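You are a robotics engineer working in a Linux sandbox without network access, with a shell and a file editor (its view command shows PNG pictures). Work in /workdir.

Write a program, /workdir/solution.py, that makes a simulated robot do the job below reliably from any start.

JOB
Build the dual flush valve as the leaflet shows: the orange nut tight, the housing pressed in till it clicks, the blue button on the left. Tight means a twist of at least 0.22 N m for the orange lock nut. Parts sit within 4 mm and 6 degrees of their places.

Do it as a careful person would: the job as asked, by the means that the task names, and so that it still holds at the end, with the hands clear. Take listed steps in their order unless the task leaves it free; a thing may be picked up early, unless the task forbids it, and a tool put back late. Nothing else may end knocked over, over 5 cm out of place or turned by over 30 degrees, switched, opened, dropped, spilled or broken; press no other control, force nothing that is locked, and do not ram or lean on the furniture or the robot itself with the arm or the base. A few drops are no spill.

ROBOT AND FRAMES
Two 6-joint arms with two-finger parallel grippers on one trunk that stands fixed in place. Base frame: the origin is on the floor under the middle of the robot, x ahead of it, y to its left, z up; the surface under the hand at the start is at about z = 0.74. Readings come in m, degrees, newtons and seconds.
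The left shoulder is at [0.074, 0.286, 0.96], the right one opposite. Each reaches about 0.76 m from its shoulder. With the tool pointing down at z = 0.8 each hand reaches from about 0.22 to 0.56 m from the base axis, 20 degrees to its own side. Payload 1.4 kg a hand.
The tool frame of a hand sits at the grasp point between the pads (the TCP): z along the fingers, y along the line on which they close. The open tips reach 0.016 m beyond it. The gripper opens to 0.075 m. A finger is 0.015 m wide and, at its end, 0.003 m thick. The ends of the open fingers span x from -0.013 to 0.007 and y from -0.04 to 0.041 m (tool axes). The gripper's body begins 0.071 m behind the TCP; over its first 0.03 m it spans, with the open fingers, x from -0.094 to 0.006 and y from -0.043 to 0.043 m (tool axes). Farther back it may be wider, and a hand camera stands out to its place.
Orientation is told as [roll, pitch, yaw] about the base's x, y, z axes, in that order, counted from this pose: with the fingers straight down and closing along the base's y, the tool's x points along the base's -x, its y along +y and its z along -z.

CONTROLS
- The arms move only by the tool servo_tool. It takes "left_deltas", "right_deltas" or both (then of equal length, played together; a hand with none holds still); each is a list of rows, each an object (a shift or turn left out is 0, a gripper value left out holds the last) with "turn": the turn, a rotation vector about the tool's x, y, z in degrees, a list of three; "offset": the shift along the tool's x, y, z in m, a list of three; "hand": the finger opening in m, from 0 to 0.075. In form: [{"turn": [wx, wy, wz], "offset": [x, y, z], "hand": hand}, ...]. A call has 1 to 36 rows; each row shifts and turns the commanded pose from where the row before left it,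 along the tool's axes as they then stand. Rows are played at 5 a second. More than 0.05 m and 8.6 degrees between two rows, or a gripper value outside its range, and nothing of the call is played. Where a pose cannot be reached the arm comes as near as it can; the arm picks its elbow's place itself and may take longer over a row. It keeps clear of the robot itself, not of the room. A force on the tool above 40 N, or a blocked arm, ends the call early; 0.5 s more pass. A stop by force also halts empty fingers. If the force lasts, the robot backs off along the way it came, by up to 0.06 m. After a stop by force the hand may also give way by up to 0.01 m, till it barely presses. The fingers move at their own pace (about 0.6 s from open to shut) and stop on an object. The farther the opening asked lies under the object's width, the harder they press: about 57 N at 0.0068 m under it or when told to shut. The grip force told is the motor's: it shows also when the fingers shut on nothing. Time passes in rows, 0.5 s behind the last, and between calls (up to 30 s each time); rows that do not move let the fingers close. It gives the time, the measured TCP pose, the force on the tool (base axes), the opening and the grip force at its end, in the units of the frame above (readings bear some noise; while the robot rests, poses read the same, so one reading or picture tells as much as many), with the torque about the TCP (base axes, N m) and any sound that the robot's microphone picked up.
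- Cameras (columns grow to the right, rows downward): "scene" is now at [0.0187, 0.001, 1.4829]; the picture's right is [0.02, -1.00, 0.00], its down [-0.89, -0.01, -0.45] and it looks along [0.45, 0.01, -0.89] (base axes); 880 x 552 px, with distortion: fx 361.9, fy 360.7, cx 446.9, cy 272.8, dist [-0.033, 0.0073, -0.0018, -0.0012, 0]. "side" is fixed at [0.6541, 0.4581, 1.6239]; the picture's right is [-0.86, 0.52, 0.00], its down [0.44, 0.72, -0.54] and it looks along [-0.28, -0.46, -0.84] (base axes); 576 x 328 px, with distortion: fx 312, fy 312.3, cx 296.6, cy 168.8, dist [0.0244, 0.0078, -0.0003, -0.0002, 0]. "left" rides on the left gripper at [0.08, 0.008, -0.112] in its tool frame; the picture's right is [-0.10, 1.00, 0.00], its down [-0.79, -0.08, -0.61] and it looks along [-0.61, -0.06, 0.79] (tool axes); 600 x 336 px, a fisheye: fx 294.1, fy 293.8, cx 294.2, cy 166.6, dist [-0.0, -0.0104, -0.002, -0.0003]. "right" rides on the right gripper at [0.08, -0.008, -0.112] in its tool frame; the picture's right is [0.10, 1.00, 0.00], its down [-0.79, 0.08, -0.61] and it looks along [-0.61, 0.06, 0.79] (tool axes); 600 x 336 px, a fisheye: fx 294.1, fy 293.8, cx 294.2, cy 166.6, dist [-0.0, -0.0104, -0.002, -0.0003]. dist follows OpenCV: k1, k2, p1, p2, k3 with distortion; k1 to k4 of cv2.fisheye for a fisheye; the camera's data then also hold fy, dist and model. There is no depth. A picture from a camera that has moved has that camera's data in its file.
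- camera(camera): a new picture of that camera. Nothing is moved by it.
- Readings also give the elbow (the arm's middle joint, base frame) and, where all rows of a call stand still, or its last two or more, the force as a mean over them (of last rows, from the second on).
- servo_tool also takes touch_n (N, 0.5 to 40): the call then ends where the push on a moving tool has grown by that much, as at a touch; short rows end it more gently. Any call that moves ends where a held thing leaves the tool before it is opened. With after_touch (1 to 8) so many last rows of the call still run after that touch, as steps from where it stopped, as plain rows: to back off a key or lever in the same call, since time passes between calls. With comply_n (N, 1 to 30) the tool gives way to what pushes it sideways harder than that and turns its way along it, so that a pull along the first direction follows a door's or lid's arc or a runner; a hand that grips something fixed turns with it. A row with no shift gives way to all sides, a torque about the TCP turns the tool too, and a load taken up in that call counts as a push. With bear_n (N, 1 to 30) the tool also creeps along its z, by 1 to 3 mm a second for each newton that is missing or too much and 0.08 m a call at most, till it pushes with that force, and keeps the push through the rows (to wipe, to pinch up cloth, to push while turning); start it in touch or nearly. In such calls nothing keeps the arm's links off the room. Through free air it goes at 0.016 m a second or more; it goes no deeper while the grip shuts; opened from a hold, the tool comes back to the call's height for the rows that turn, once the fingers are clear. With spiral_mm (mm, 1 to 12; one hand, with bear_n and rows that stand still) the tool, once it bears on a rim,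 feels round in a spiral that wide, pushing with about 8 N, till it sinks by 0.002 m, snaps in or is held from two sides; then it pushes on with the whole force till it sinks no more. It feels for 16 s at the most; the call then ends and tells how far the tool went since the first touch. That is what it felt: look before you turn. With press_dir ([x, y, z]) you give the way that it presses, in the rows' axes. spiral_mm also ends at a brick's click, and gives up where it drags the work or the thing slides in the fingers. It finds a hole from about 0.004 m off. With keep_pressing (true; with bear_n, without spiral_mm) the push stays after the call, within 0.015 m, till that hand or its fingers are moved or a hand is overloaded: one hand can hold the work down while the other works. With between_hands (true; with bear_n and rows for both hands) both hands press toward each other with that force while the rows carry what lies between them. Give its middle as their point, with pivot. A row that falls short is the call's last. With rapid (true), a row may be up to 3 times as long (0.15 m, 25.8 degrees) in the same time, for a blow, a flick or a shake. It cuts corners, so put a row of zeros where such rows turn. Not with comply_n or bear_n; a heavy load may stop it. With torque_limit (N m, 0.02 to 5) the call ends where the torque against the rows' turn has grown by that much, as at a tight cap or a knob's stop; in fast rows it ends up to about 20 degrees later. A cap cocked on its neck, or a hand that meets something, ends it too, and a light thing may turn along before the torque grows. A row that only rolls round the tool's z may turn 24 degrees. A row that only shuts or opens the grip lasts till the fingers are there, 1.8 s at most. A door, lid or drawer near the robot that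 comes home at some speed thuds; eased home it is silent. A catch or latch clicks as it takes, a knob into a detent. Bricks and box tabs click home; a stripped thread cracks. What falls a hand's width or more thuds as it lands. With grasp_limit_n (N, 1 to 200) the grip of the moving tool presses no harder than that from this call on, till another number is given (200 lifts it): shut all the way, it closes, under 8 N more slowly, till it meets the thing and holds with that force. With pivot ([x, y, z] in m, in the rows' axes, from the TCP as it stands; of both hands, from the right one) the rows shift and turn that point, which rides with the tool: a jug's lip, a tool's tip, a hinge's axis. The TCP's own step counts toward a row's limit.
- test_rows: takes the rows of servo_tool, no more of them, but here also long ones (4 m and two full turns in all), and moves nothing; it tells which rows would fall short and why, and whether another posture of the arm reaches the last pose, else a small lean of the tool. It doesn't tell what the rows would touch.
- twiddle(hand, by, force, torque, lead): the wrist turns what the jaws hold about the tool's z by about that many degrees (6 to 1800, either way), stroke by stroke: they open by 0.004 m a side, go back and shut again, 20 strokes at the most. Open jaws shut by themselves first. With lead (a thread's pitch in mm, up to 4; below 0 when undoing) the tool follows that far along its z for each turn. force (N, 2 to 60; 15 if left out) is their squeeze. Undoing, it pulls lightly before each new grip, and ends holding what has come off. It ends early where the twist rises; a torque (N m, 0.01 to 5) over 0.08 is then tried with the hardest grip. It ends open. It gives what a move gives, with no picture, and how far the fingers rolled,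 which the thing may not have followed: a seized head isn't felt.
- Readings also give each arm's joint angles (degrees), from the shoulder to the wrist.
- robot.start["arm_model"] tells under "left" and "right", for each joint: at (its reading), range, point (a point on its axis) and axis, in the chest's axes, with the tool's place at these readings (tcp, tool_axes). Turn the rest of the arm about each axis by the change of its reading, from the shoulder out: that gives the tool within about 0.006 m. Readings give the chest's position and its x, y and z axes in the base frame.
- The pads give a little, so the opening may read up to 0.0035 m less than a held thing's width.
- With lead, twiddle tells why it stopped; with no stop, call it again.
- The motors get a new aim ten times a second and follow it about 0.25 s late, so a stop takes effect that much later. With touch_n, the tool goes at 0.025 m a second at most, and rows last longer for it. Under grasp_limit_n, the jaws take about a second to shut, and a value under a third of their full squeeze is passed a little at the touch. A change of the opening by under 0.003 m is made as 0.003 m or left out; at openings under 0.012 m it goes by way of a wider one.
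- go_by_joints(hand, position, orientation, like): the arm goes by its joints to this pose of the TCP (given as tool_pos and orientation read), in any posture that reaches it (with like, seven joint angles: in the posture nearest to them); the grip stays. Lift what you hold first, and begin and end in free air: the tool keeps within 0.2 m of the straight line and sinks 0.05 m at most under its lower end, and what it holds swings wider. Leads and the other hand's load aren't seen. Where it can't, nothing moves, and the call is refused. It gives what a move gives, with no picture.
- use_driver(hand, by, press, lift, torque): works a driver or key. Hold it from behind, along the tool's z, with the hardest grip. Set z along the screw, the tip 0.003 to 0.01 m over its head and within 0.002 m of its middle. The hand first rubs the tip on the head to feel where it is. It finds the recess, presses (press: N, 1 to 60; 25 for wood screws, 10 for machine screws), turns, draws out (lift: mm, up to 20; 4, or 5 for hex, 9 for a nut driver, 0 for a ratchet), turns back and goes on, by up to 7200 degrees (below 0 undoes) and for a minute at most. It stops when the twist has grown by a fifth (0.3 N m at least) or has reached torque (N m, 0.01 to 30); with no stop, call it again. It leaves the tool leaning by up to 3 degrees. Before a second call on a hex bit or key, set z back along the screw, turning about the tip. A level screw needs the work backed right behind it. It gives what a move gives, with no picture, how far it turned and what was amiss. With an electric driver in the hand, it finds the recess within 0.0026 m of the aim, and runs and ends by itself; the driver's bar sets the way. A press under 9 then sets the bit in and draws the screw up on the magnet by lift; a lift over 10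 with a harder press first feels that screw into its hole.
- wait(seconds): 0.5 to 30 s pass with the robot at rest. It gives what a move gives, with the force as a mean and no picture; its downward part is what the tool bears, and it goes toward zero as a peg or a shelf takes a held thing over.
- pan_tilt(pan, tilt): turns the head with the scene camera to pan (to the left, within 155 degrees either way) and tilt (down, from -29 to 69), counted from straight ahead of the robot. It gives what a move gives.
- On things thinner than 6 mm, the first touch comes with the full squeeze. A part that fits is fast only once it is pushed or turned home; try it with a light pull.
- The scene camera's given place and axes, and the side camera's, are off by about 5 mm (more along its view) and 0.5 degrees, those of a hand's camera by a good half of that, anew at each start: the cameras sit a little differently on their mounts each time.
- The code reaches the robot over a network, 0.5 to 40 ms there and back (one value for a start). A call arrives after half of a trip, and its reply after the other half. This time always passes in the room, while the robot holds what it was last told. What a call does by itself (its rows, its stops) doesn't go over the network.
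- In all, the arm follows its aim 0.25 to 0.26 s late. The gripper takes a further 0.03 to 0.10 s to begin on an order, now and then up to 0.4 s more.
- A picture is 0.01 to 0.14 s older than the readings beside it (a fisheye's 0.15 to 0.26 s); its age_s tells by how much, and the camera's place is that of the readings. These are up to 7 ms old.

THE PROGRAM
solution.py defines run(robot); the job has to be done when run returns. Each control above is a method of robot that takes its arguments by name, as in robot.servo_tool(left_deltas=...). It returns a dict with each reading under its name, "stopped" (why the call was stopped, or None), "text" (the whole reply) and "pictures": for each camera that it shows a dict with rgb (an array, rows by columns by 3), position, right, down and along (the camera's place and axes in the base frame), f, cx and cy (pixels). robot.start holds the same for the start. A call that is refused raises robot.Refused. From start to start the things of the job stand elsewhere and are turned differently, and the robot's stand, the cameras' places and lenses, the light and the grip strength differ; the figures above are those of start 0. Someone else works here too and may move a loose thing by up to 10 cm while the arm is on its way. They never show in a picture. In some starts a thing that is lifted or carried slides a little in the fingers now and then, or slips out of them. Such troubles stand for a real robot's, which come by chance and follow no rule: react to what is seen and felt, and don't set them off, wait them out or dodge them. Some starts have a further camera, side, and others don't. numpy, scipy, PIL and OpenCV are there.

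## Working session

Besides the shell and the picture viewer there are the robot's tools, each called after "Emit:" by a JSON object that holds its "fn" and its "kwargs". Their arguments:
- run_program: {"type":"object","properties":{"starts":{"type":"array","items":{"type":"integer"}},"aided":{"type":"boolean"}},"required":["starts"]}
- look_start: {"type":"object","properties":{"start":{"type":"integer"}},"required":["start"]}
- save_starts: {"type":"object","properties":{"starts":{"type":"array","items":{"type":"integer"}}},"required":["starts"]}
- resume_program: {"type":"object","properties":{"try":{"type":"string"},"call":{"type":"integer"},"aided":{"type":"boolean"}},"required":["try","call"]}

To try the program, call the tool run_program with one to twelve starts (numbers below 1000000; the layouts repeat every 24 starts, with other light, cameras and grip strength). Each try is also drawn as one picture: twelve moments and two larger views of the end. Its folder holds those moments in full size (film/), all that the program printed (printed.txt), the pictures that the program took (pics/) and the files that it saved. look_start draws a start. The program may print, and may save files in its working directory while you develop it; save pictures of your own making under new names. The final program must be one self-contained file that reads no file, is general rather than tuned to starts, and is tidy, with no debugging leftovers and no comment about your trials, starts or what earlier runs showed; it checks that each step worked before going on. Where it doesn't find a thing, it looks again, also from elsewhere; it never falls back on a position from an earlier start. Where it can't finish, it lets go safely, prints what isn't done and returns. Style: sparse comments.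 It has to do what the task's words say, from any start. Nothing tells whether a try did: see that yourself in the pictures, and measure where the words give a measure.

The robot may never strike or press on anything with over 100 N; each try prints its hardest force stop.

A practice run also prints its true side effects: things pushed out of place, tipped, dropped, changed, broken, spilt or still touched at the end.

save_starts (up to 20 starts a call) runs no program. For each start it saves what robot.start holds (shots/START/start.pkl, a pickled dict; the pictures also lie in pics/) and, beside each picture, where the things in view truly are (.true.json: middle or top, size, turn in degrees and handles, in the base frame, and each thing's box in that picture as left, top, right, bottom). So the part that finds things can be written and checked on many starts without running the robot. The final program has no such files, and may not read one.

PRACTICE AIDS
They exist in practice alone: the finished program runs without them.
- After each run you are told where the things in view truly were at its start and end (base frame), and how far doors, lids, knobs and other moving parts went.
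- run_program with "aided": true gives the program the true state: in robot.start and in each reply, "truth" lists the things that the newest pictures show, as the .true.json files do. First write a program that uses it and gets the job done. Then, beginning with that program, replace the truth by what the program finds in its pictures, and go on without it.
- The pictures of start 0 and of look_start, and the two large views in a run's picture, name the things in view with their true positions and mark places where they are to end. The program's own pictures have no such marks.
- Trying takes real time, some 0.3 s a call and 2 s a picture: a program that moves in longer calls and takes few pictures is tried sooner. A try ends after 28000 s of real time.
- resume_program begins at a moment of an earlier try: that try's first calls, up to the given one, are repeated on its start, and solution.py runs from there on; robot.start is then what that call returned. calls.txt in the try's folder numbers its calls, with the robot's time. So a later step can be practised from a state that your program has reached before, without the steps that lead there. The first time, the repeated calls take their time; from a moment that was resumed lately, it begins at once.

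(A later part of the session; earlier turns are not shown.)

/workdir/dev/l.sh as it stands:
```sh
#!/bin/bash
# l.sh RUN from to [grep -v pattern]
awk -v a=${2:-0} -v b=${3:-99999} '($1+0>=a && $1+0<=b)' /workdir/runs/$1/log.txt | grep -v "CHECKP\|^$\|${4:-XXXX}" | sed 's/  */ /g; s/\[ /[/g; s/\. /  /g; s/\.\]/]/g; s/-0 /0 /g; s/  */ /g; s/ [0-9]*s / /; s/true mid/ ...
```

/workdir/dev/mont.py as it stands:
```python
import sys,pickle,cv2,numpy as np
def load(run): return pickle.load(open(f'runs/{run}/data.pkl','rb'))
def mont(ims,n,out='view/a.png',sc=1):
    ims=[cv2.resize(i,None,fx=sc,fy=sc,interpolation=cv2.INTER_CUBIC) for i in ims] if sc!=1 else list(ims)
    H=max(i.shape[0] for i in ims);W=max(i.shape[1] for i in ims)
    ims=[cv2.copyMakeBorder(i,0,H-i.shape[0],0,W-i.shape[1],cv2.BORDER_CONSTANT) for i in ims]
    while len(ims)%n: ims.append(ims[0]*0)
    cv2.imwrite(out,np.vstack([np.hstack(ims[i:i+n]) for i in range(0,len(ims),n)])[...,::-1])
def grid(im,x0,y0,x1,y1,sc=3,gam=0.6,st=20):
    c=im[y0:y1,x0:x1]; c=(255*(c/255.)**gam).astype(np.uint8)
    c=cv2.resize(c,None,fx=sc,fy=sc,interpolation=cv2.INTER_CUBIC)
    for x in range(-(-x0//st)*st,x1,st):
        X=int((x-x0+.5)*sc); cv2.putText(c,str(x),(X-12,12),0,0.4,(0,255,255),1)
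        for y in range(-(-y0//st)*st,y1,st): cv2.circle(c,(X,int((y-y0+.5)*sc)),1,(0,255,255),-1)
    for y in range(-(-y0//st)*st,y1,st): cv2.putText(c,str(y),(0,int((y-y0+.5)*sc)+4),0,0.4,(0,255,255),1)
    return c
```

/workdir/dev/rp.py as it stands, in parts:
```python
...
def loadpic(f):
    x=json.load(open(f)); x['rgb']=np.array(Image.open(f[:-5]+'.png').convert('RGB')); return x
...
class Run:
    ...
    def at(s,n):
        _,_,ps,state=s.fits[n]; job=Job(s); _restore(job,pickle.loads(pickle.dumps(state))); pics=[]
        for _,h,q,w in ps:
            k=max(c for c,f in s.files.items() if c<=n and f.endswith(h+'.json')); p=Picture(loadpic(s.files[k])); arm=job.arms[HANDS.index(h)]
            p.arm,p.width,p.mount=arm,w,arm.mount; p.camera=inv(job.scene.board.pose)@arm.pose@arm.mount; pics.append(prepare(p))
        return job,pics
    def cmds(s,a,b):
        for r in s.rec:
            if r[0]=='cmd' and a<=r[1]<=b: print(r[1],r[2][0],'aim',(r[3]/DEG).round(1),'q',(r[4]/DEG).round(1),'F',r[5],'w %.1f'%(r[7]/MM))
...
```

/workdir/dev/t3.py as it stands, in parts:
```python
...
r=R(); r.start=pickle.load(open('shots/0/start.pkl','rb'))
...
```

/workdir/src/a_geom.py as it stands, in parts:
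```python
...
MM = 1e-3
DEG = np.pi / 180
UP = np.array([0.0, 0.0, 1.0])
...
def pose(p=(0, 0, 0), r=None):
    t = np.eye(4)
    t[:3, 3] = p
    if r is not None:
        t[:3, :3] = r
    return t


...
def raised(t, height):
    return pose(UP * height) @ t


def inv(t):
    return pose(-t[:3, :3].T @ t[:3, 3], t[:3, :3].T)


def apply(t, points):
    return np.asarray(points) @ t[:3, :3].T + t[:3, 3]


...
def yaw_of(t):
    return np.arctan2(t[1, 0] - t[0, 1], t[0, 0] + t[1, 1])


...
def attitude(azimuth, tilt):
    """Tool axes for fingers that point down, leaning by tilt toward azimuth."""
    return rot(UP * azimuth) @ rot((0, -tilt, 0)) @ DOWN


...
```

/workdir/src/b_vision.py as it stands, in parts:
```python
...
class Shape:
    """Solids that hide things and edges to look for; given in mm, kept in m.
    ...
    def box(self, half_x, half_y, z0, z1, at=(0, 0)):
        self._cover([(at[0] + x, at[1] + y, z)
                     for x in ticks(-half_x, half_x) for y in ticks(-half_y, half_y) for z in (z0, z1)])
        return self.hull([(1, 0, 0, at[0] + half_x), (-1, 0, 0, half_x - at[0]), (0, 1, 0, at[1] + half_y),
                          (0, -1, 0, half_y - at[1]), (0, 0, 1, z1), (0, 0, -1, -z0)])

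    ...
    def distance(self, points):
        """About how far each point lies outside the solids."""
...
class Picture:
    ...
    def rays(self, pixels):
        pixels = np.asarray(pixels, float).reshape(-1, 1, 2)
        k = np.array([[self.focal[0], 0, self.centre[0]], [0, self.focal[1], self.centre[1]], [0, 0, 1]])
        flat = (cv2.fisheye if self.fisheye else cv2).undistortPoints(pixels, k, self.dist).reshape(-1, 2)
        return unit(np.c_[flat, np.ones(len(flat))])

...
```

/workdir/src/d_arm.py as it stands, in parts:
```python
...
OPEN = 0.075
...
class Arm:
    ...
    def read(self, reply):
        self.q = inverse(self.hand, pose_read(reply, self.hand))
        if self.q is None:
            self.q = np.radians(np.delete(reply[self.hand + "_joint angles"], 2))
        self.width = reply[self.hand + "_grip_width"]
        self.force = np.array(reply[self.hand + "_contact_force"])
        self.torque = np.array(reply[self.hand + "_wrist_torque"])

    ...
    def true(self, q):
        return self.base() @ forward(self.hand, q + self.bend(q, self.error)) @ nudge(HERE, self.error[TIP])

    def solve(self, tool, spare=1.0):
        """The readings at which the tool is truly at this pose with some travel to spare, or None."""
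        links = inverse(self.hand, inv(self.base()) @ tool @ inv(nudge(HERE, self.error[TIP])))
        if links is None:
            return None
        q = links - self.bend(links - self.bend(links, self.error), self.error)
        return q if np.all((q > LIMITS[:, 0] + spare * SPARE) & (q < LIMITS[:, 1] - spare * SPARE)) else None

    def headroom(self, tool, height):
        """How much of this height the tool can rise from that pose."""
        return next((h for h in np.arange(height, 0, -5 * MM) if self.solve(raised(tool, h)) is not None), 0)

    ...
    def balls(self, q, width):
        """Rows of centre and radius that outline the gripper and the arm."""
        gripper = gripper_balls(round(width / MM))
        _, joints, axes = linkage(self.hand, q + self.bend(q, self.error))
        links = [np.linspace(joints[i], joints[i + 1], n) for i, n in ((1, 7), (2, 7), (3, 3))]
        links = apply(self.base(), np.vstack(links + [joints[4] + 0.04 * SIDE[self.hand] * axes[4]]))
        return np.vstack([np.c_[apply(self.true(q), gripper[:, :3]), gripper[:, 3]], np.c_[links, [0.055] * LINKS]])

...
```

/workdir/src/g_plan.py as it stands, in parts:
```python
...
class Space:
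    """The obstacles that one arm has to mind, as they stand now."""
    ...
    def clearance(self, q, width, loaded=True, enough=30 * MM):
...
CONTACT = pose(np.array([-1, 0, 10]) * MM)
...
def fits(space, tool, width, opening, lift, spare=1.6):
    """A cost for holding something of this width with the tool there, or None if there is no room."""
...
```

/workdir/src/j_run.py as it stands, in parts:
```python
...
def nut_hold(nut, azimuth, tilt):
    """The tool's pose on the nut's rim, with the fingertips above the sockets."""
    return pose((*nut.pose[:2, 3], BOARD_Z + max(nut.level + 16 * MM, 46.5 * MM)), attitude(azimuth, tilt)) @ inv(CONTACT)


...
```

View /workdir/runs/021_start17/film.png

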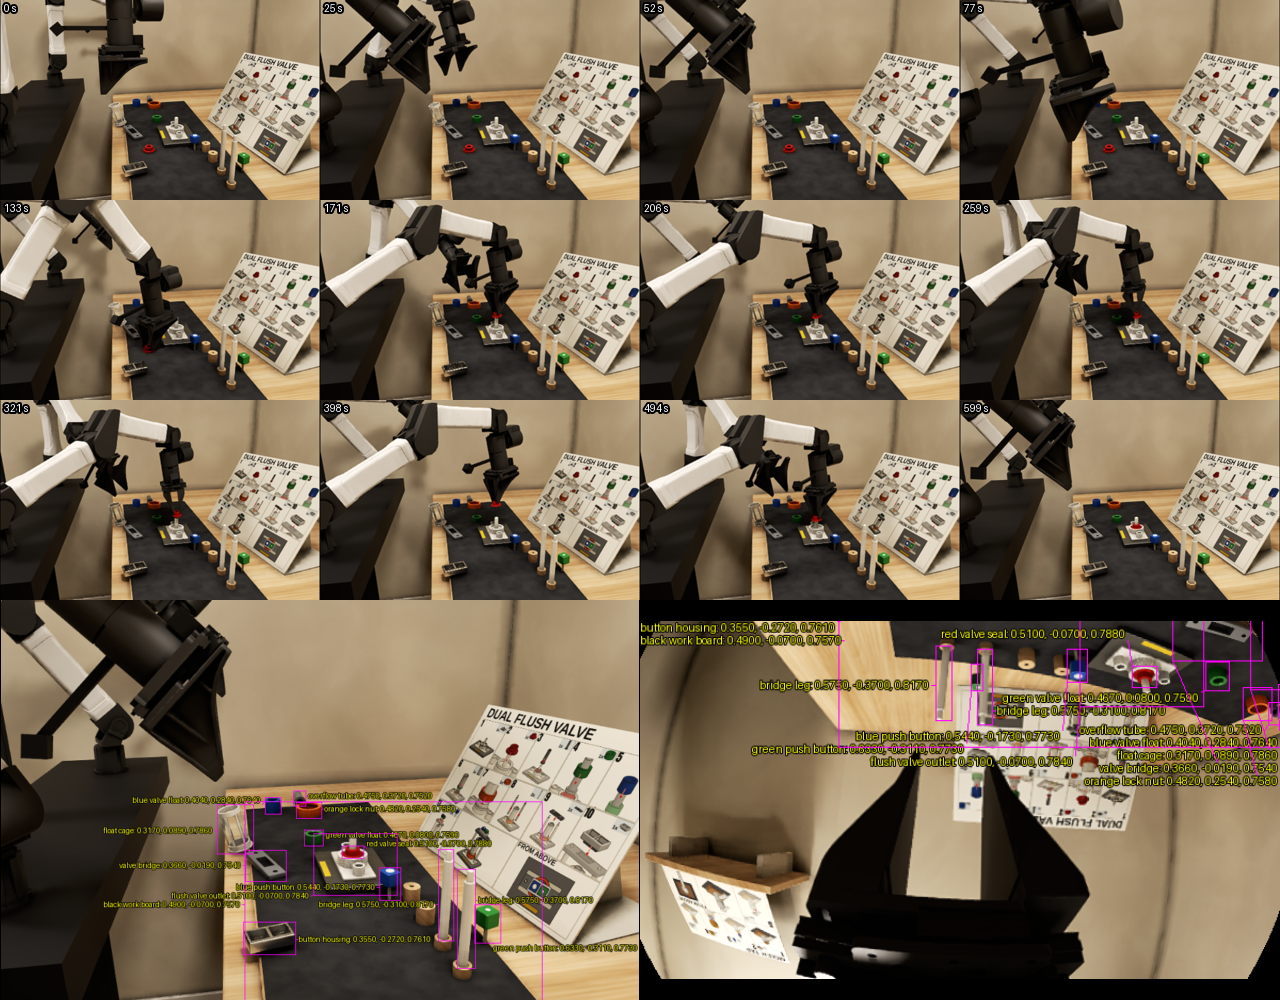

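```bash
cd /workdir && W=260 dev/l.sh 021_start17 310 340 "search\|wide\|fit \|None stops so far: 1, the hardest at 40 N$\|INSTALL\|FETCH\|RECOVER\|TROUBLE" | head -40; cat > /tmp/t.py <<'EOF'
exec(open('/workdir/dev/rp.py').read())
R=Run('021_start17'); R.cmds(308,340)
job,_=R.at(310); a=job.arms[0]; print((a.q/DEG).round(1))
EOF
python /tmp/t.py
```

```text
 310 red seal 99/0.44/0.40 [-0.1 0.2 32 -0.6 -0.7 15.1] T [0 0 39] tilt 1 yaw 9.0 err [-0.2 0.1 0.4]
 310 DONE red seal [-0.1 0.2 30.8 -0.6 -0.7 15.1] off 0.3 T [0 0 39] tilt 1 yaw 9.0 err [-0.2 0.1 -0.8] cpu 93 real 1078
 310 PICK overflow tube left [[0.48 0.39 0.76] az 87 t -33] 0.0200
 313 REPLY stopped in row 34 (left hand): the arm was blocked; the commanded pose is now the measured one the left forearm leant on something, up to 13 N / stops so far: 2, the hardest at 40 N / stopped in row 34 (left hand): the arm was blocked; the commanded
 314 RESET left
 314 REPLY None stops so far: 2, the hardest at 40 N
 315 REPLY None stops so far: 2, the hardest at 40 N
 315 g [-1.7 -0.9 -7 -0.4 1.2 0 ] F [-0.8 -0.2 -4 ]
 315 PICK overflow tube left [[0.48 0.39 0.76] az 87 t -33] 0.0200
 316 REPLY stopped in row 4 (left hand): the arm was blocked; the commanded pose is now the measured one the left forearm leant on something, up to 17 N / stops so far: 3, the hardest at 40 N / stopped in row 4 (left hand): the arm was blocked; the commanded p
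 317 RESET left
 317 REPLY None stops so far: 3, the hardest at 40 N
 318 REPLY None stops so far: 3, the hardest at 40 N
 318 g [-0.1 0 0 0 0 0 ] F [1.4 0.9 0.8]
 318 PICK overflow tube left [[0.48 0.39 0.76] az 87 t -33] 0.0200
 319 REPLY stopped in row 4 (left hand): the arm was blocked; the commanded pose is now the measured one the left forearm leant on something, up to 14 N / stops so far: 4, the hardest at 40 N / stopped in row 4 (left hand): the arm was blocked; the commanded p
 320 RESET left
 320 REPLY None stops so far: 4, the hardest at 40 N
 321 REPLY None stops so far: 4, the hardest at 40 N
 321 g [0 0.1 0 0 0 0 ] F [0.5 -0.5 0.3]
 321 PICK overflow tube left [[0.48 0.39 0.76] az 87 t -33] 0.0200
 322 REPLY stopped in row 4 (left hand): the arm was blocked; the commanded pose is now the measured one the left forearm leant on something, up to 21 N / stops so far: 5, the hardest at 40 N / stopped in row 4 (left hand): the arm was blocked; the commanded p
 323 RESET left
 323 REPLY None stops so far: 5, the hardest at 40 N
 324 REPLY None stops so far: 5, the hardest at 40 N
 324 g [-0.4 -0.2 -4 -0.1 0.3 0 ] F [0.9 0.2 -3.3]
 324 PICK overflow tube left [[0.48 0.39 0.76] az 87 t -33] 0.0200
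 325 REPLY stopped in row 5 (left hand): the arm was blocked (forearm on something outside); the commanded pose is now the measured one the left forearm leant on something, up to 16 N / stops so far: 6, the hardest at 40 N / stopped in row 5 (left hand): the a
 326 RESET left
 326 REPLY None stops so far: 6, the hardest at 40 N
 326 PICK overflow tube left [[0.48 0.39 0.76] az 87 t -33] 0.0200
 327 REPLY None the left forearm leant on something, up to 13 N / stops so far: 6, the hardest at 40 N
 328 RESET left
 328 REPLY None the left forearm leant on something, up to 13 N / stops so far: 6, the hardest at 40 N
 329 REPLY None stops so far: 6, the hardest at 40 N
 329 g [0.1 0 0.1 0 0 0 ] F [-1.2 -0.4 -0.3]
 329 PICK overflow tube left [[0.48 0.39 0.76] az 87 t -33] 0.0200
 330 REPLY None the left forearm leant on something, up to 13 N / stops so far: 6, the hardest at 40 N
 331 RESET left
 331 REPLY None the left forearm leant on something, up to 14 N / stops so far: 6, the hardest at 40 N
308 r aim [ 27.8  77.8  20.7  81.2  87.6 -14.4] q [ 27.8  77.8  19.2  81.4  87.9 -13.9] F [1.3 0.9 0.8] w 30.8
312 r aim [-25.2 -36.5 128.9  42.8  70.1 -15.2] q [-24.5 -35.9 128.2  43.5  71.2 -15.3] F [3.1 0.6 4.8] w 30.8
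315 l aim [-23.5  56.8  48.   85.6  62.2  52.4] q [-23.4  58.5  48.8  85.2  62.2  52.5] F [-0.8 -0.2 -4. ] w 33.6
318 l aim [-23.5  60.2  49.   84.7  62.3  53.8] q [-23.3  60.2  49.   84.8  62.4  53.8] F [1.4 0.9 0.8] w 33.6
321 l aim [-23.4  62.2  49.5  84.2  62.2  55.3] q [-23.4  62.2  49.5  84.3  62.2  55.2] F [ 0.5 -0.5  0.3] w 33.6
324 l aim [-23.5  61.9  48.5  85.3  62.   55.9] q [-23.4  62.9  49.7  84.3  62.   56. ] F [ 0.9  0.2 -3.3] w 33.6
329 l aim [-23.8  64.7  48.9  84.8  61.6  58.2] q [-23.5  64.8  48.6  84.9  61.4  58. ] F [-1.2 -0.4 -0.3] w 33.6
332 l aim [-23.8  63.8  48.1  85.5  61.6  58.3] q [-23.4  64.8  49.2  84.6  61.5  58.2] F [ 0.1 -0.5 -2.1] w 33.6
337 l aim [-23.8  64.9  49.6  84.2  61.4  58.6] q [-23.5  65.   49.2  84.5  61.5  58.5] F [ 2.7  0.9 -0.1] w 33.6
339 l aim [-21.1 -33.2 128.4  43.8  75.2 -13. ] q [-21.3 -32.9 127.5  45.   74.9 -12.4] F [1.5 3.1 4.4] w 33.6
[ 24.2  19.7 127.2 -13.2  60.8 -19.4]
```

```bash
cd /workdir && cat > /tmp/t.py <<'EOF'
import sys; sys.path+=['/workdir/dev']
from mont import *
ims=[cv2.imread('shots/%d/pics/000_scene.png'%s)[...,::-1] for s in (17,13,5,0)]
mont(ims,2)
EOF
python /tmp/t.py; cat shots/17/pics/000_scene.json | tr -d ' \n' | cut -c1-300
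```

```text
{"position":[0.3277,-0.8585,1.132],"right":[0.9849,-0.1733,0.0],"down":[-0.0514,-0.2922,-0.955],"along":[0.1655,0.9405,-0.2967],"f":727.5,"cx":446.9,"cy":272.8,"fy":725.1,"dist":[-0.033,0.0073,-0.0018,-0.0012,0],"model":"radial","age_s":0.086}
```

View /workdir/view/a.png

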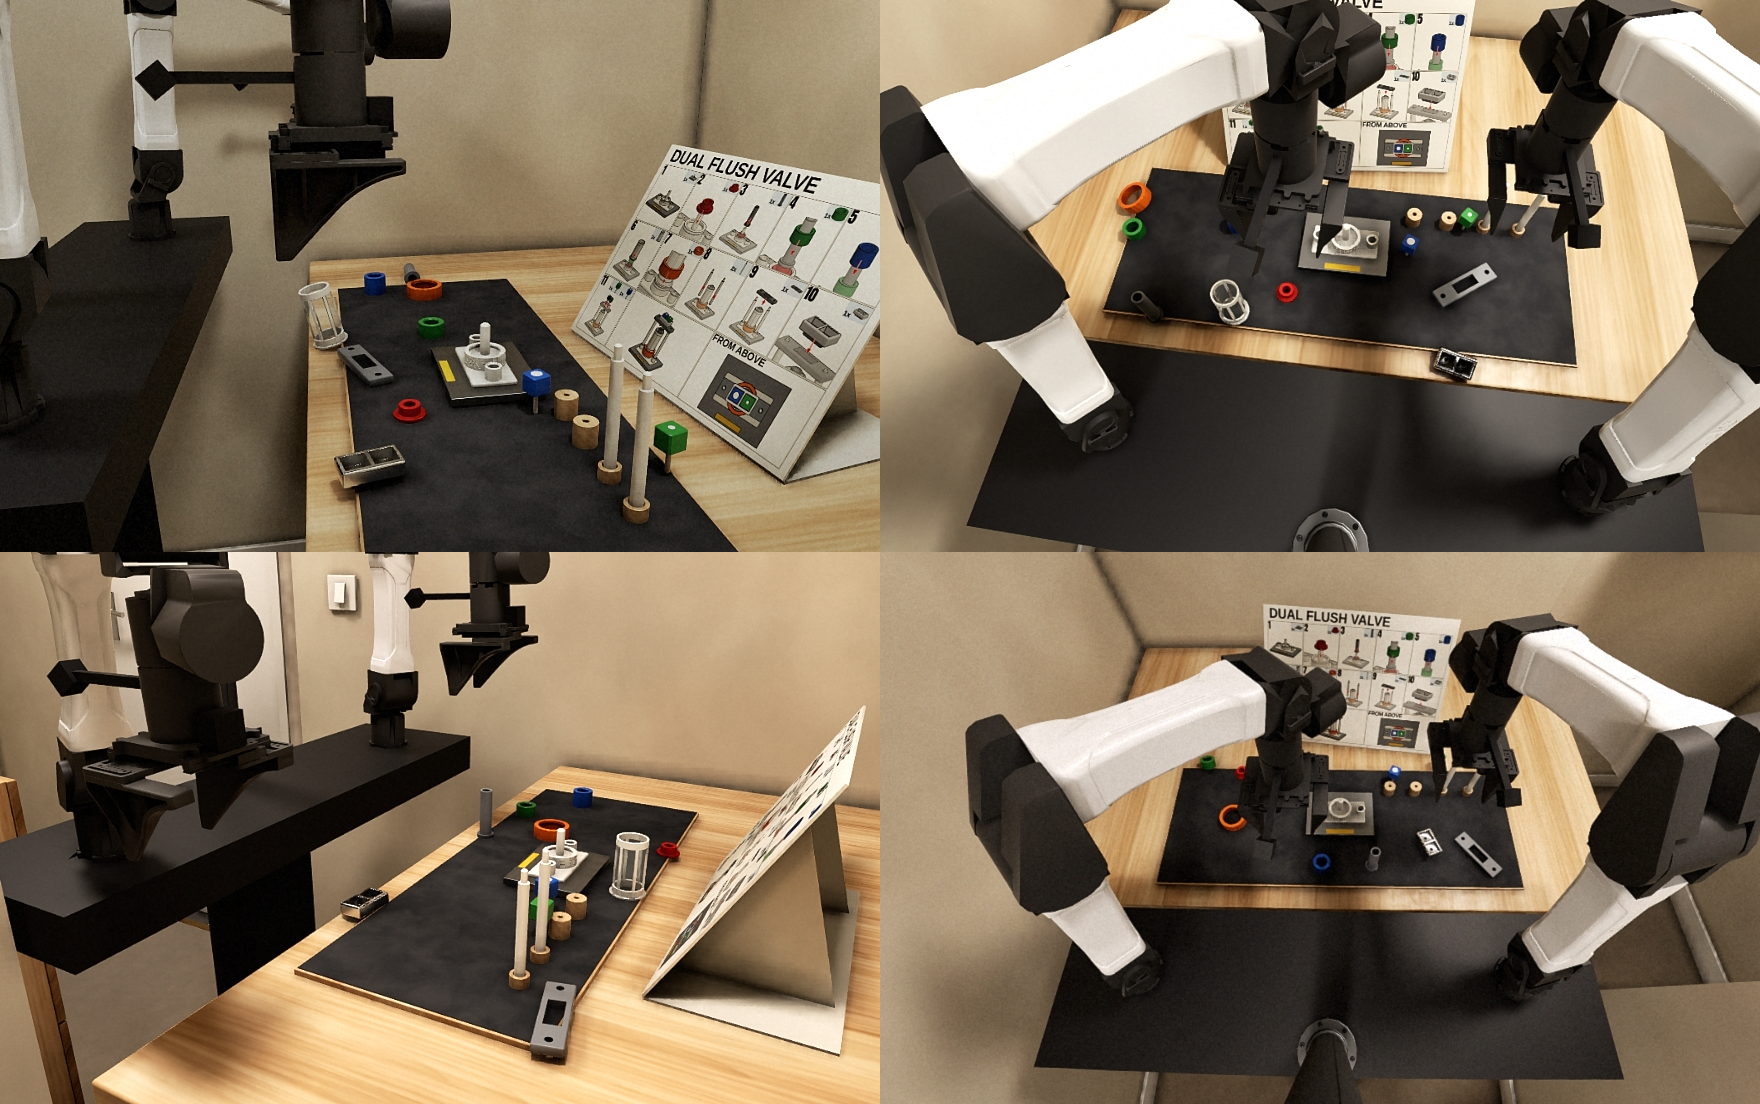

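```bash
cd /workdir && cat > /tmp/t.py <<'EOF'
exec(open('/workdir/dev/rp.py').read())
for s,o,px in ((17,(.51,-.07),[(450,255),(320,261),(590,246)]),(5,(.46,.13),[(562,214),(700,232),(870,256)]),(0,(.41,-.02),[(263,96),(248,150),(190,350),(735,355),(668,160)]),(13,(.41,.03),[(240,10),(205,180),(838,400),(760,40)])):
    p=Picture(loadpic('shots/%d/pics/000_scene.json'%s)); r=p.rays(px)@p.told[:3,:3].T; e=p.told[:3,3]
    print(s,(e+r*((.74-e[2])/r[:,2:]))[:,:2]-o)
EOF
python /tmp/t.py; W=260 dev/l.sh 021_start13 0 9999 "search\|wide\|fit \|None stops so far: ., the hardest at 40 N$\|INSTALL\|FETCH\|RECOVER" | grep -B9 -A3 "TROUBLE" | head -90 | cut -c1-220
```

```text
17 [[ 0.06  0.57]
 [-0.19  0.57]
 [ 0.36  0.59]]
5 [[-0.2   0.58]
 [ 0.1   0.59]
 [ 0.42  0.58]]
0 [[ 0.6   0.61]
 [ 0.37  0.59]
 [-0.21  0.56]
 [-0.2  -0.58]
 [ 0.35 -0.58]]
13 [[ 0.59  0.61]
 [ 0.09  0.51]
 [-0.18 -0.62]
 [ 0.65 -0.62]]
 398 fingers right 0.0 -> 57.5 12.9
 399 g [-2.4 1.9 0.4 0 0 0.7] F [3.1 3 1.2] push 2
 400 g [-2 3.1 0.3 0.1 0.7 0.9] F [-3.7 -7.7 3.7] push 2
 402 fingers right 75.0 -> 75.1 0.0
 402 twists [0 0 -0.02] idle 0.15 level 33.3 outlet yaw 0.1
 402 SWING orange nut right 0.6981 1.7453
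 403 g [0.5 -1.4 -3.9 -0.3 0.2 -0.1] F [-0.7 -0.7 -3.7]
 404 REPLY stopped in row 22 (right hand): the force on the tool passed its limit at 40 N (the readings are from after the stop); the commanded pose is now the measured one stops so far: 1, the hardest at 40 N / stopped 
 405 RESET right
 405 TROUBLE the right arm was held up: stopped in row 22 (right hand): the force on the tool passed its limit at 40 N (the readings are from after the stop); the commanded pose is now the measured one
 406 g [-0.2 -0.2 -5 -0.5 0.7 0.1] F [0.5 0.6 -3.6]
 406 TIGHTEN orange nut 
 406 SWEEP orange nut
--
 435 fingers right 75.0 -> 75.1 0.0
 435 twists [0 0.01 -0.01] idle 0.14 level 31.6 outlet yaw 0.3
 435 SWING orange nut right 0.6981 1.7453
 436 g [-0.1 -1.5 -3.6 -0.6 0.3 -0.1] F [-0.2 -0.9 -2.6]
 437 g [-33.5 -36.7 -3.5 -8.1 9.5 -3.8] F [-13.8 -10.9 8.1]
 438 orange nut 63/0.49/0.45 [0.1 -0.1 31.8 -0.1 0 -74.9] T [0 0 41] tilt 0 yaw -168.0 err [0.1 -0.1 0.3]
 439 g [-34.1 -37.6 2.6 -8.2 10 -3.7] F [-12.9 -13.8 12.4]
 441 REPLY stopped in row 4 (right hand): the arm was blocked (hand on something outside); the commanded pose is now the measured one stops so far: 2, the hardest at 40 N / stopped in row 4 (right hand): the arm was bloc
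 442 RESET right
 442 TROUBLE the right arm was held up: stopped in row 4 (right hand): the arm was blocked (hand on something outside); the commanded pose is now the measured one
 443 g [0.6 -0.1 -1.5 -0.2 0.2 0 ] F [-0.7 -0.4 -4.2]
 443 TIGHTEN orange nut 
 443 SWEEP orange nut
--
 738 left leg 100/0.55/0.52 [-0.2 44.8 18.9 0.2 0.5 30 ] T [0 44 87] tilt 0 yaw -59.0 err [0 1.4 -0.1]
 738 right leg 68/0.50/0.50 [-0.2 -45.1 19.2 0.4 0 44.4] T [0 -46 87] tilt 0 yaw -46.0 err [0.2 1 0.2]
 738 RELEASE bridge
 738 LET_GO bridge 0.0490
 739 fingers left 50.0 -> 50.0 0.1
 740 g [-0.2 1.7 -1.2 0.3 0.5 0.1] F [-0.7 -0.2 -2.3]
 742 bridge 357/0.56/0.56 [0.3 1 141.2 0.4 0.1 0.2] T [0 0 146] tilt 0 yaw -90.0 err [0.3 1 0.7]
 742 DONE bridge [0.3 1 141 0.4 0.1 0.2] off 1.1 T [0 0 146] tilt 0 yaw -90.0 err [0.3 1 0.5] cpu 135 real 3495
 742 LOSE button housing
 742 TROUBLE there is no way to grip it
 743 g [-0.5 0.6 -1.8 0.2 0.3 0 ] F [-9 5.7 -6.1]
 743 SURVEY
 787 red seal [-0.1 -0.2 30.8 -0.2 0 -15.1] T [-1 -1 38] tilt 0 yaw 66.0 err [0.9 0.8 0.2]
--
 787 right leg [-0.2 -45.1 19.2 0.4 0 44.4] T [0 -46 87] tilt 0 yaw -46.0 err [0.2 1 0.2]
 787 bridge [0.3 1 141 0.4 0.1 0.2] T [0 0 146] tilt 0 yaw -90.0 err [0.3 1 0.5]
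 787 button housing [-186.1 -196.1 -9 0 0 169.2] T [-185 -197 3] tilt 2 yaw -101.0 err [-1.1 0.9 0 ]
 787 blue button [-3.6 -109.5 0 0 0 66.4] T [-4 -110 24] tilt 0 yaw -113.0 err [0.4 0.5 0 ]
 787 green button [59.9 -207.5 0 0 0 54.8] T [60 -207 24] tilt 0 yaw -36.0 err [-0.1 -0.5 0 ]
 787 PICK button housing left [[0.23 -0.16 0.77] az -101 t 20] 0.0340
 790 button housing 108/0.47/0.36 [-186 -196 -9.1 0 0 168.2] T [-185 -197 3] tilt 2 yaw -101.0 err [-1 1 -0.1]
 791 REPLY None left hand out of reach, approached as far as the arm can: row 11 (row 11: the arm would meet the robot's body; short by 0.005 m and 0.0 degrees) / stops so far: 2, the hardest at 40 N
 792 RESET left
 792 TROUBLE the left arm was held up: no room
 793 g [-0.3 1.5 -8 0.9 0.2 0 ] F [1.7 0.2 -2.6]
 793 PICK button housing left [[0.23 -0.16 0.77] az -102 t 20] 0.0340
 795 button housing 136/0.47/0.39 [-186.2 -196.5 -9.1 0 0 168 ] T [-185 -197 3] tilt 2 yaw -101.0 err [-1.2 0.5 -0.1]
 796 REPLY None left hand out of reach, approached as far as the arm can: row 10 (row 10: the arm would meet the robot's body; short by 0.007 m and 0.0 degrees) / stops so far: 2, the hardest at 40 N
 797 RESET left
 797 TROUBLE the left arm was held up: no room
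 798 g [-0.1 1.6 -3.2 0.3 0 0 ] F [0.3 0.3 -4.6]
 798 PICK button housing left [[0.23 -0.16 0.77] az -102 t 20] 0.0340
 800 button housing 132/0.48/0.38 [-186.5 -196.7 -9.2 0 0 167.9] T [-185 -197 3] tilt 2 yaw -101.0 err [-1.5 0.3 -0.2]
 801 REPLY None left hand out of reach, approached as far as the arm can: row 9 (row 9: the arm would meet the robot's body; short by 0.004 m and 0.0 degrees) / stops so far: 2, the hardest at 40 N
 802 RESET left
 802 TROUBLE the left arm was held up: no room
 803 g [0.7 0.7 -2.2 0.4 0.1 0 ] F [-0.3 0.7 -4.2]
 803 PICK button housing left [[0.23 -0.16 0.77] az -102 t 20] 0.0340
 805 button housing 125/0.46/0.41 [-186.4 -196.6 -9.3 0 0 168.1] T [-185 -197 3] tilt 2 yaw -101.0 err [-1.4 0.4 -0.3]
 806 REPLY None left hand out of reach, approached as far as the arm can: row 10 (row 10: the arm would meet the robot's body; short by 0.009 m and 0.0 degrees) / stops so far: 2, the hardest at 40 N
 807 RESET left
 807 TROUBLE the left arm was held up: no room
 808 g [-0.4 0.7 -0.8 0 -0.1 -0.1] F [0.3 0.9 -3.7]
 808 PICK button housing left [[0.23 -0.16 0.77] az -102 t 20] 0.0340
 810 button housing 119/0.45/0.38 [-186.2 -196.4 -9.3 0 0 168 ] T [-185 -197 3] tilt 2 yaw -101.0 err [-1.2 0.6 -0.3]
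 811 REPLY None left hand out of reach, approached as far as the arm can: row 11 (row 11: the arm would meet the robot's body; short by 0.005 m and 0.0 degrees) / stops so far: 2, the hardest at 40 N
 812 RESET left
 812 TROUBLE the left arm was held up: no room
 813 g [0.2 -0.3 -1 -0.2 -0.1 0 ] F [1.2 -0.6 -3.7]
 813 PICK button housing left [[0.23 -0.16 0.77] az -102 t 20] 0.0340
 815 button housing 120/0.47/0.41 [-186.1 -196.6 -9.4 0 0 168.2] T [-185 -197 3] tilt 2 yaw -101.0 err [-1.1 0.4 -0.4]
 816 REPLY None left hand out of reach, approached as far as the arm can: row 11 (row 11: the arm would meet the robot's body; short by 0.007 m and 0.0 degrees) / stops so far: 2, the hardest at 40 N
 817 RESET left
 817 TROUBLE the left arm was held up: no room
 818 g [0.5 0.6 -0.5 0.2 0.1 0 ] F [0.5 0.5 -4.5]
 818 PICK button housing left [[0.23 -0.16 0.77] az -102 t 20] 0.0340
 820 button housing 135/0.48/0.41 [-186.3 -196.6 -9.4 0 0 168.1] T [-185 -197 3] tilt 2 yaw -101.0 err [-1.3 0.4 -0.4]
 821 g [0.9 -1 4 -0.2 -0.7 0 ] F [0.1 0.1 3.4]
 822 button housing 145/0.47/0.33 [-186.5 -198.3 -9.7 0 0 168.5] T [-185 -197 3] tilt 2 yaw -101.0 err [-1.5 -1.3 -0.7]
 823 REPLY None left hand out of reach, approached as far as the arm can: row 1 (row 1: the arm would meet the robot's body; short by 0.004 m and 0.0 degrees) / stops so far: 2, the hardest at 40 N
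 824 RESET left
 824 TROUBLE the left arm was held up: no room
```

```bash
cd /workdir && cat > /tmp/t.py <<'EOF'
exec(open('/workdir/dev/rp.py').read())
R=Run('021_start13'); R.cmds(393,404); R.cmds(431,441)
job,_=R.at(438); a=job.arms[1]; nut=job.parts[5]
for az in range(-20,101,15):
    q=a.solve(raised(nut_hold(nut,az*DEG,40*DEG),.006),0); print(az,(q/DEG).round(1), '%.1f'%(Space(job.scene,a,True,{nut:None}).clearance(q,OPEN)/MM))
ims=[loadpic(R.files[n])['rgb'] for n in sorted(R.files) if 390<n<445][:8]; print([n for n in sorted(R.files) if 390<n<445])
mont([i[::-1,::-1] for i in ims],3)
EOF
python /tmp/t.py; grep -h "g \[\|glide" runs/021_start13/log.txt | awk '$1>=380 && $1<=440' | cut -c1-110 | tail -22
```

```text
393 r aim [ 53.7  44.4  85.6  33.6 127.   66.1] q [ 53.8  44.3  85.5  33.7 127.2  66.2] F [ 0.4  1.1 -0.3] w 74.8
394 r aim [ 53.7  43.1  84.   35.4 127.   66. ] q [ 53.7  44.4  84.3  35.2 127.2  66.2] F [-0.8 -3.  -2.3] w 74.8
395 r aim [ 35.5  41.3  92.1  24.   53.5 -60.3] q [ 35.7  40.   93.4  23.1  54.3 -59.6] F [-7.5 -3.2  1. ] w 74.8
397 r aim [ 35.4  42.   92.5  21.6  53.7 -60.3] q [ 35.7  40.7  93.3  22.7  54.2 -59.8] F [-7.3 -2.5  1.9] w 74.8
398 r aim [ 35.4  42.   92.5  21.6  53.7 -60.3] q [ 35.6  40.8  93.3  22.5  54.2 -60. ] F [-8.2 -3.6  1.3] w 57.5
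399 r aim [ 45.3  31.8 113.9  -5.4  93.8   2.4] q [ 45.4  31.6 112.9  -7.5  92.8   1.4] F [3.1 3.  1.2] w 57.5
400 r aim [ 53.6  46.4  85.2  34.6 127.6  67.3] q [ 53.6  44.6  85.4  33.6 126.9  66. ] F [-3.7 -7.7  3.7] w 57.5
401 r aim [ 53.6  44.6  85.4  33.6 126.9  66. ] q [ 53.6  44.4  85.6  33.5 127.1  65.9] F [-1.2 -0.6 -0.3] w 57.5
402 r aim [ 53.6  44.6  85.4  33.6 126.9  66. ] q [ 53.6  44.4  85.6  33.4 127.1  65.8] F [0.9 1.2 0.8] w 75.1
403 r aim [ 53.6  43.2  84.   35.1 126.9  66. ] q [ 53.5  44.3  85.1  34.3 127.1  65.8] F [-0.7 -0.7 -3.7] w 75.1
431 r aim [ 35.8  42.1  94.2  21.6  55.  -60.3] q [ 35.6  40.9  94.   21.8  54.4 -60. ] F [-2.7 -1.7  4.2] w 57.5
432 r aim [ 45.6  31.7 112.9  -5.8  93.9   2.8] q [ 45.5  31.8 112.9  -6.9  92.9   1.5] F [ 2.3  1.5 -0.7] w 57.5
433 r aim [ 53.9  46.9  85.1  34.7 127.4  67.9] q [ 54.   45.   85.2  34.1 127.   66.6] F [-3.6 -7.4  3.2] w 57.5
434 r aim [ 54.   45.   85.2  34.1 127.   66.6] q [ 54.   44.9  85.3  34.  127.   66.5] F [-0.3 -0.4  0. ] w 57.5
435 r aim [ 54.   45.   85.2  34.1 127.   66.6] q [ 54.   44.9  85.3  34.  127.   66.5] F [0.4 0.6 0.5] w 75.1
436 r aim [ 54.   43.3  84.   35.7 127.   66.6] q [ 53.9  44.9  84.6  35.3 127.1  66.6] F [-0.2 -0.9 -2.6] w 75.1
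437 r aim [ 35.4  41.5  92.5  23.6  53.6 -60.3] q [ 34.8  39.   94.3  34.2  56.1 -56.5] F [-13.8 -10.9   8.1] w 74.1
439 r aim [ 36.   42.6  92.5  21.2  53.6 -60.6] q [ 34.8  39.2  94.1  34.3  56.  -56.8] F [-12.9 -13.8  12.4] w 74.1
440 r aim [ 37.4  43.8  92.5   8.5  53.1 -62.7] q [ 34.9  39.4  94.   33.7  56.2 -57. ] F [-11.4 -19.8  20.9] w 73.4
-20 [ 53.9  44.4  85.1  34.2 127.6  67.4] 10.3
-5 [ 52.8  38.5  96.7  17.5 122.5  48.7] 9.5
10 [ 50.9  34.6 105.    4.8 114.6  31.7] 9.5
25 [ 48.4  32.2 110.3  -3.4 104.6  16.4] 10.2
40 [ 45.5  31.2 112.6  -7.   93.4   2.3] 10.2
55 [ 42.5  31.4 112.1  -6.3  81.9 -11.6] 10.1
70 [ 39.7  32.9 108.8  -1.2  71.  -26.1] 10.1
85 [ 37.4  35.8 102.6   8.5  61.5 -42. ] 10.1
100 [ 35.8  40.4  93.2  22.7  54.5 -59.7] 10.1
[396, 408, 410, 419, 429, 438]
 397  739s   glide right miss [-0.4  1.3  0.5  0.1 -0.1  0.4]  F [-7.3 -2.5  1.9] push 
 399  746s   glide right miss [-2.4  1.9  0.4 -0.   0.   0.7]  F [3.1 3.  1.2] push 2
 400  749s   glide right miss [-2.   3.1  0.3  0.1  0.7  0.9]  F [-3.7 -7.7  3.7] push 2
 403  754s   glide right miss [ 0.5 -1.4 -3.9 -0.3  0.2 -0.1]  F [-0.7 -0.7 -3.7] push 
 406  762s   glide right miss [-0.2 -0.2 -5.  -0.5  0.7  0.1]  F [ 0.5  0.6 -3.6] push 
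 409  769s   glide right miss [ 0.2  0.4 -0.6  0.1 -0.  -0.1]  F [ 0.9 -0.5  3.1] push 
 411  771s   glide right miss [ 1.6  0.2  0.4  0.  -0.4  0.2]  F [-6.6 -4.2  1. ] push 
 413  778s   glide right miss [-1.3  0.7  0.7 -0.1  0.3  0.5]  F [ 4.1  3.9 -0.1] push 2
 414  781s   glide right miss [-0.9  1.9  0.3 -0.   0.4  0.6]  F [-2.5 -7.3  3. ] push 2
 417  786s   glide right miss [-0.1 -0.5 -3.9 -0.3  0.2 -0.1]  F [ 0.1 -1.1 -3.5] push 
 418  791s   glide right miss [ 0.3  0.2  0.7  0.1 -0.2 -0. ]  F [-7.4 -4.1  0.6] push 
 420  793s   glide right miss [ 0.5  1.7  2.   0.  -0.2  0.2]  F [-6.  -2.9  2. ] push 
 423  801s   glide right miss [-2.1 -0.4  0.7 -0.4  0.4  0.7]  F [ 0.2 -0.5 -1.6] push 2
 424  804s   glide right miss [-3.1  1.1 -0.5 -0.1  0.8  1. ]  F [-4.1 -7.2  2.2] push 2
 427  809s   glide right miss [-0.4 -1.  -4.6 -0.3  0.2 -0. ]  F [-0.3 -0.7 -3.3] push 
 428  814s   glide right miss [ 1.5 -0.6  0.8  0.   0.1 -0.2]  F [-6.6 -3.5 -0.2] push 
 430  816s   glide right miss [ 0.1 -0.2  0.8  0.2 -0.3  0.1]  F [-0.4 -0.7  3.2] push 
 432  823s   glide right miss [-2.2 -0.3  0.9 -0.5  0.4  0.8]  F [ 2.3  1.5 -0.7] push 2
 433  826s   glide right miss [-3.2  1.7  0.4 -0.2  0.8  0.8]  F [-3.6 -7.4  3.2] push 2
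 436  831s   glide right miss [-0.1 -1.5 -3.6 -0.6  0.3 -0.1]  F [-0.2 -0.9 -2.6] push 
 437  837s   glide right miss [-33.5 -36.7  -3.5  -8.1   9.5  -3.8]  F [-13.8 -10.9   8.1] push 
 439  840s   glide right miss [-34.1 -37.6   2.6  -8.2  10.   -3.7]  F [-12.9 -13.8  12.4] push 
```

View /workdir/view/a.png

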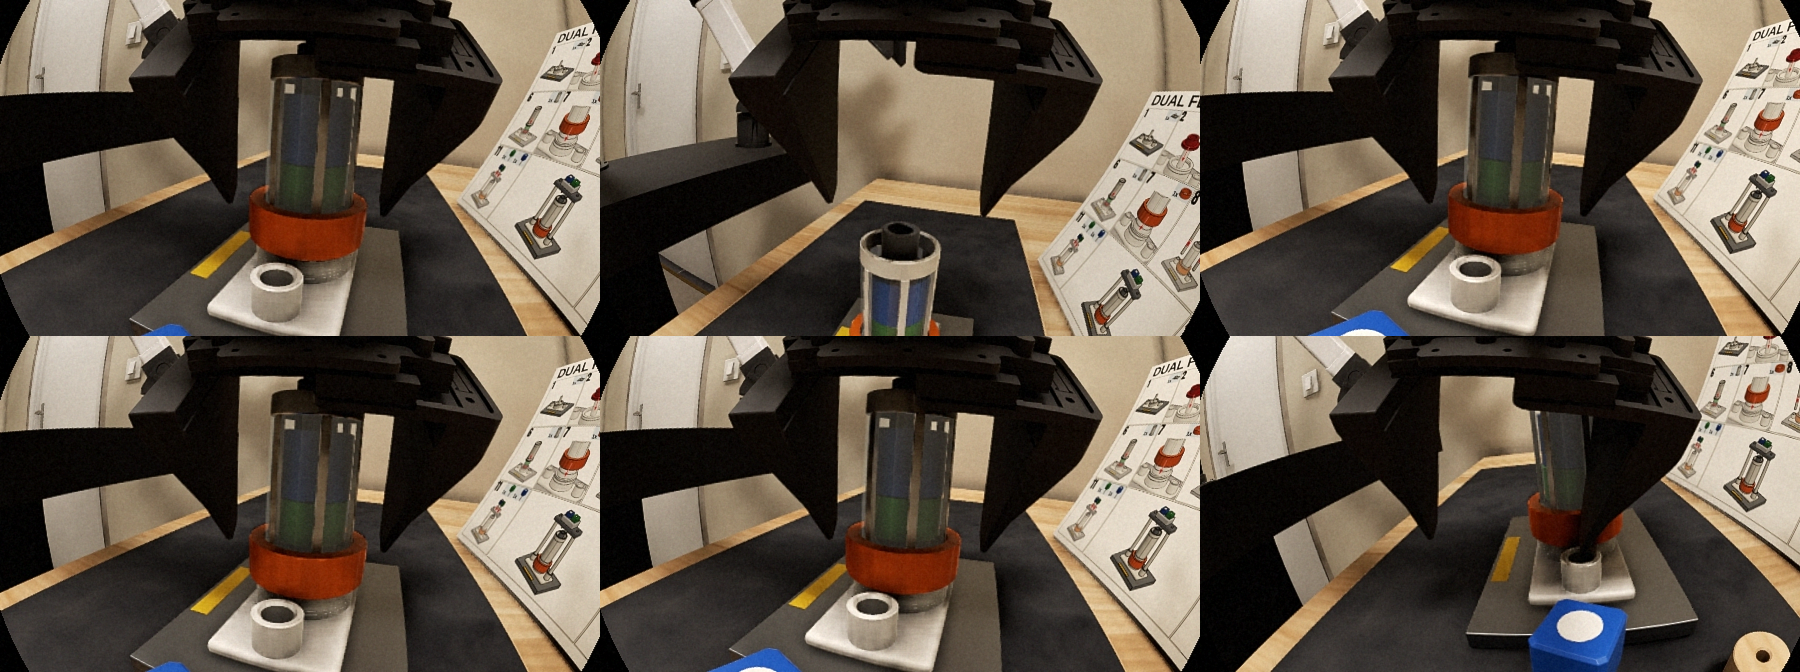

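```bash
cd /workdir && cat > /tmp/t.py <<'EOF'
exec(open('/workdir/dev/rp.py').read())
R=Run('021_start13')
job,_=R.at(820); sc=job.scene; h=sc.parts[9]; print(h.pose[:3,3],yaw_of(h.pose)/DEG)
PL=Shape().box(300,600,600,870,(-145,0))
R.cmds(819,826)
for r in R.rec:
    if r[0]=='cmd' and r[1] in (821,):
        a=sc.arms[0]; a.error[:]=0; b=a.balls(r[4],.048); d=PL.distance(b[:,:3])-b[:,3]; print(d.min(),b[d.argmin()],apply(inv(a.true(r[4])),b[d.argmin(),:3]))
job,_=R.at(820); sc=job.scene; h=sc.parts[9]
for arm in sc.arms:
  space=Space(sc,arm,False,{h:None})
  for az,w in ((0,60),(180,60),(90,34),(270,34)):
    for tilt in (-45,-30,-15,0,10,20,30,45):
        tool=h.pose@pose(UP*20*MM,attitude(az*DEG,tilt*DEG))@inv(CONTACT)
        q=arm.solve(tool,0.3)
        if q is not None:
            c=space.clearance(q,min(w*MM+.014,.075),False)/MM
            if c>-3: print(arm.hand,az,tilt,(q/DEG).round(0),'%.1f'%c,arm.headroom(tool,.06),fits(space,tool,w*MM,min(w*MM+.014,.075),.05,1.0))
EOF
python /tmp/t.py
```

```text
[ 0.23 -0.17  0.74] 168.3752647139078
819 l aim [ 70.   41.5  66.6  49.8  77.4 -29.1] q [ 69.9  42.8  67.7  49.   77.9 -29.6] F [ 0.2  0.7 -3.5] w 47.3
821 l aim [ 70.2  49.5  78.7  31.8  79.1 -29. ] q [ 70.2  48.3  77.7  33.   78.6 -29.4] F [0.1 0.1 3.4] w 47.3
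825 l aim [ 70.1  41.9  68.7  46.6  78.6 -29.5] q [ 70.   43.5  69.7  46.   78.6 -29.5] F [-0.3  0.5 -3.9] w 47.3
826 l aim [ 70.1  41.9  65.9  49.8  77.6 -28.7] q [ 69.9  43.4  66.5  49.3  78.1 -29.1] F [ 0.1 -0.4 -2.9] w 47.3
0.013794957715935564 [ 0.18 -0.16  0.88  0.01] [-0.03 -0.04 -0.07]
left 180 0 [67. 68. 46. 63. 88. 56.] 0.6 0.06 0.6654298532236123
left 90 0 [ 74.  75.  32.  70.  88. -28.] 2.9 0.030000000000000013 None
left 90 10 [ 72.  60.  61.  47.  83. -29.] 3.3 0.06 0.45775359125684756
left 90 20 [ 70.  51.  79.  29.  78. -29.] 2.3 0.06 0.052237444697518294
left 90 30 [ 68.  45.  93.  13.  72. -29.] 1.6 0.06 0.23181748998241825
left 90 45 [ 65.  41. 110. -13.  64. -27.] 0.9 0.06 0.47372324749610184
right 180 -30 [ 22.  40. 120.  44.  74.  28.] 6.0 0.06 0.0
right 180 -15 [ 27.  27. 132.  31.  80.  35.] 6.4 0.06 0.0
right 180 0 [ 33.  15. 143.  19.  90.  43.] 0.6 0.06 0.6644789554295383
right 270 -30 [ 55.  42. 114.  49. 101. -22.] 3.9 0.06 0.0
right 270 -15 [ 52.  29. 127.  34.  96. -27.] 4.0 0.06 0.0
right 270 0 [ 48.  17. 141.  20.  90. -32.] 4.6 0.06 0.0
right 270 10 [ 44.   9. 149.  10.  84. -36.] 3.3 0.06 0.0
right 270 20 [ 38.   4. 157.   1.  77. -40.] 2.3 0.06 0.05189385141050668
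right 270 30 [ 32.   0. 165.  -9.  69. -44.] 1.6 0.06 None
```

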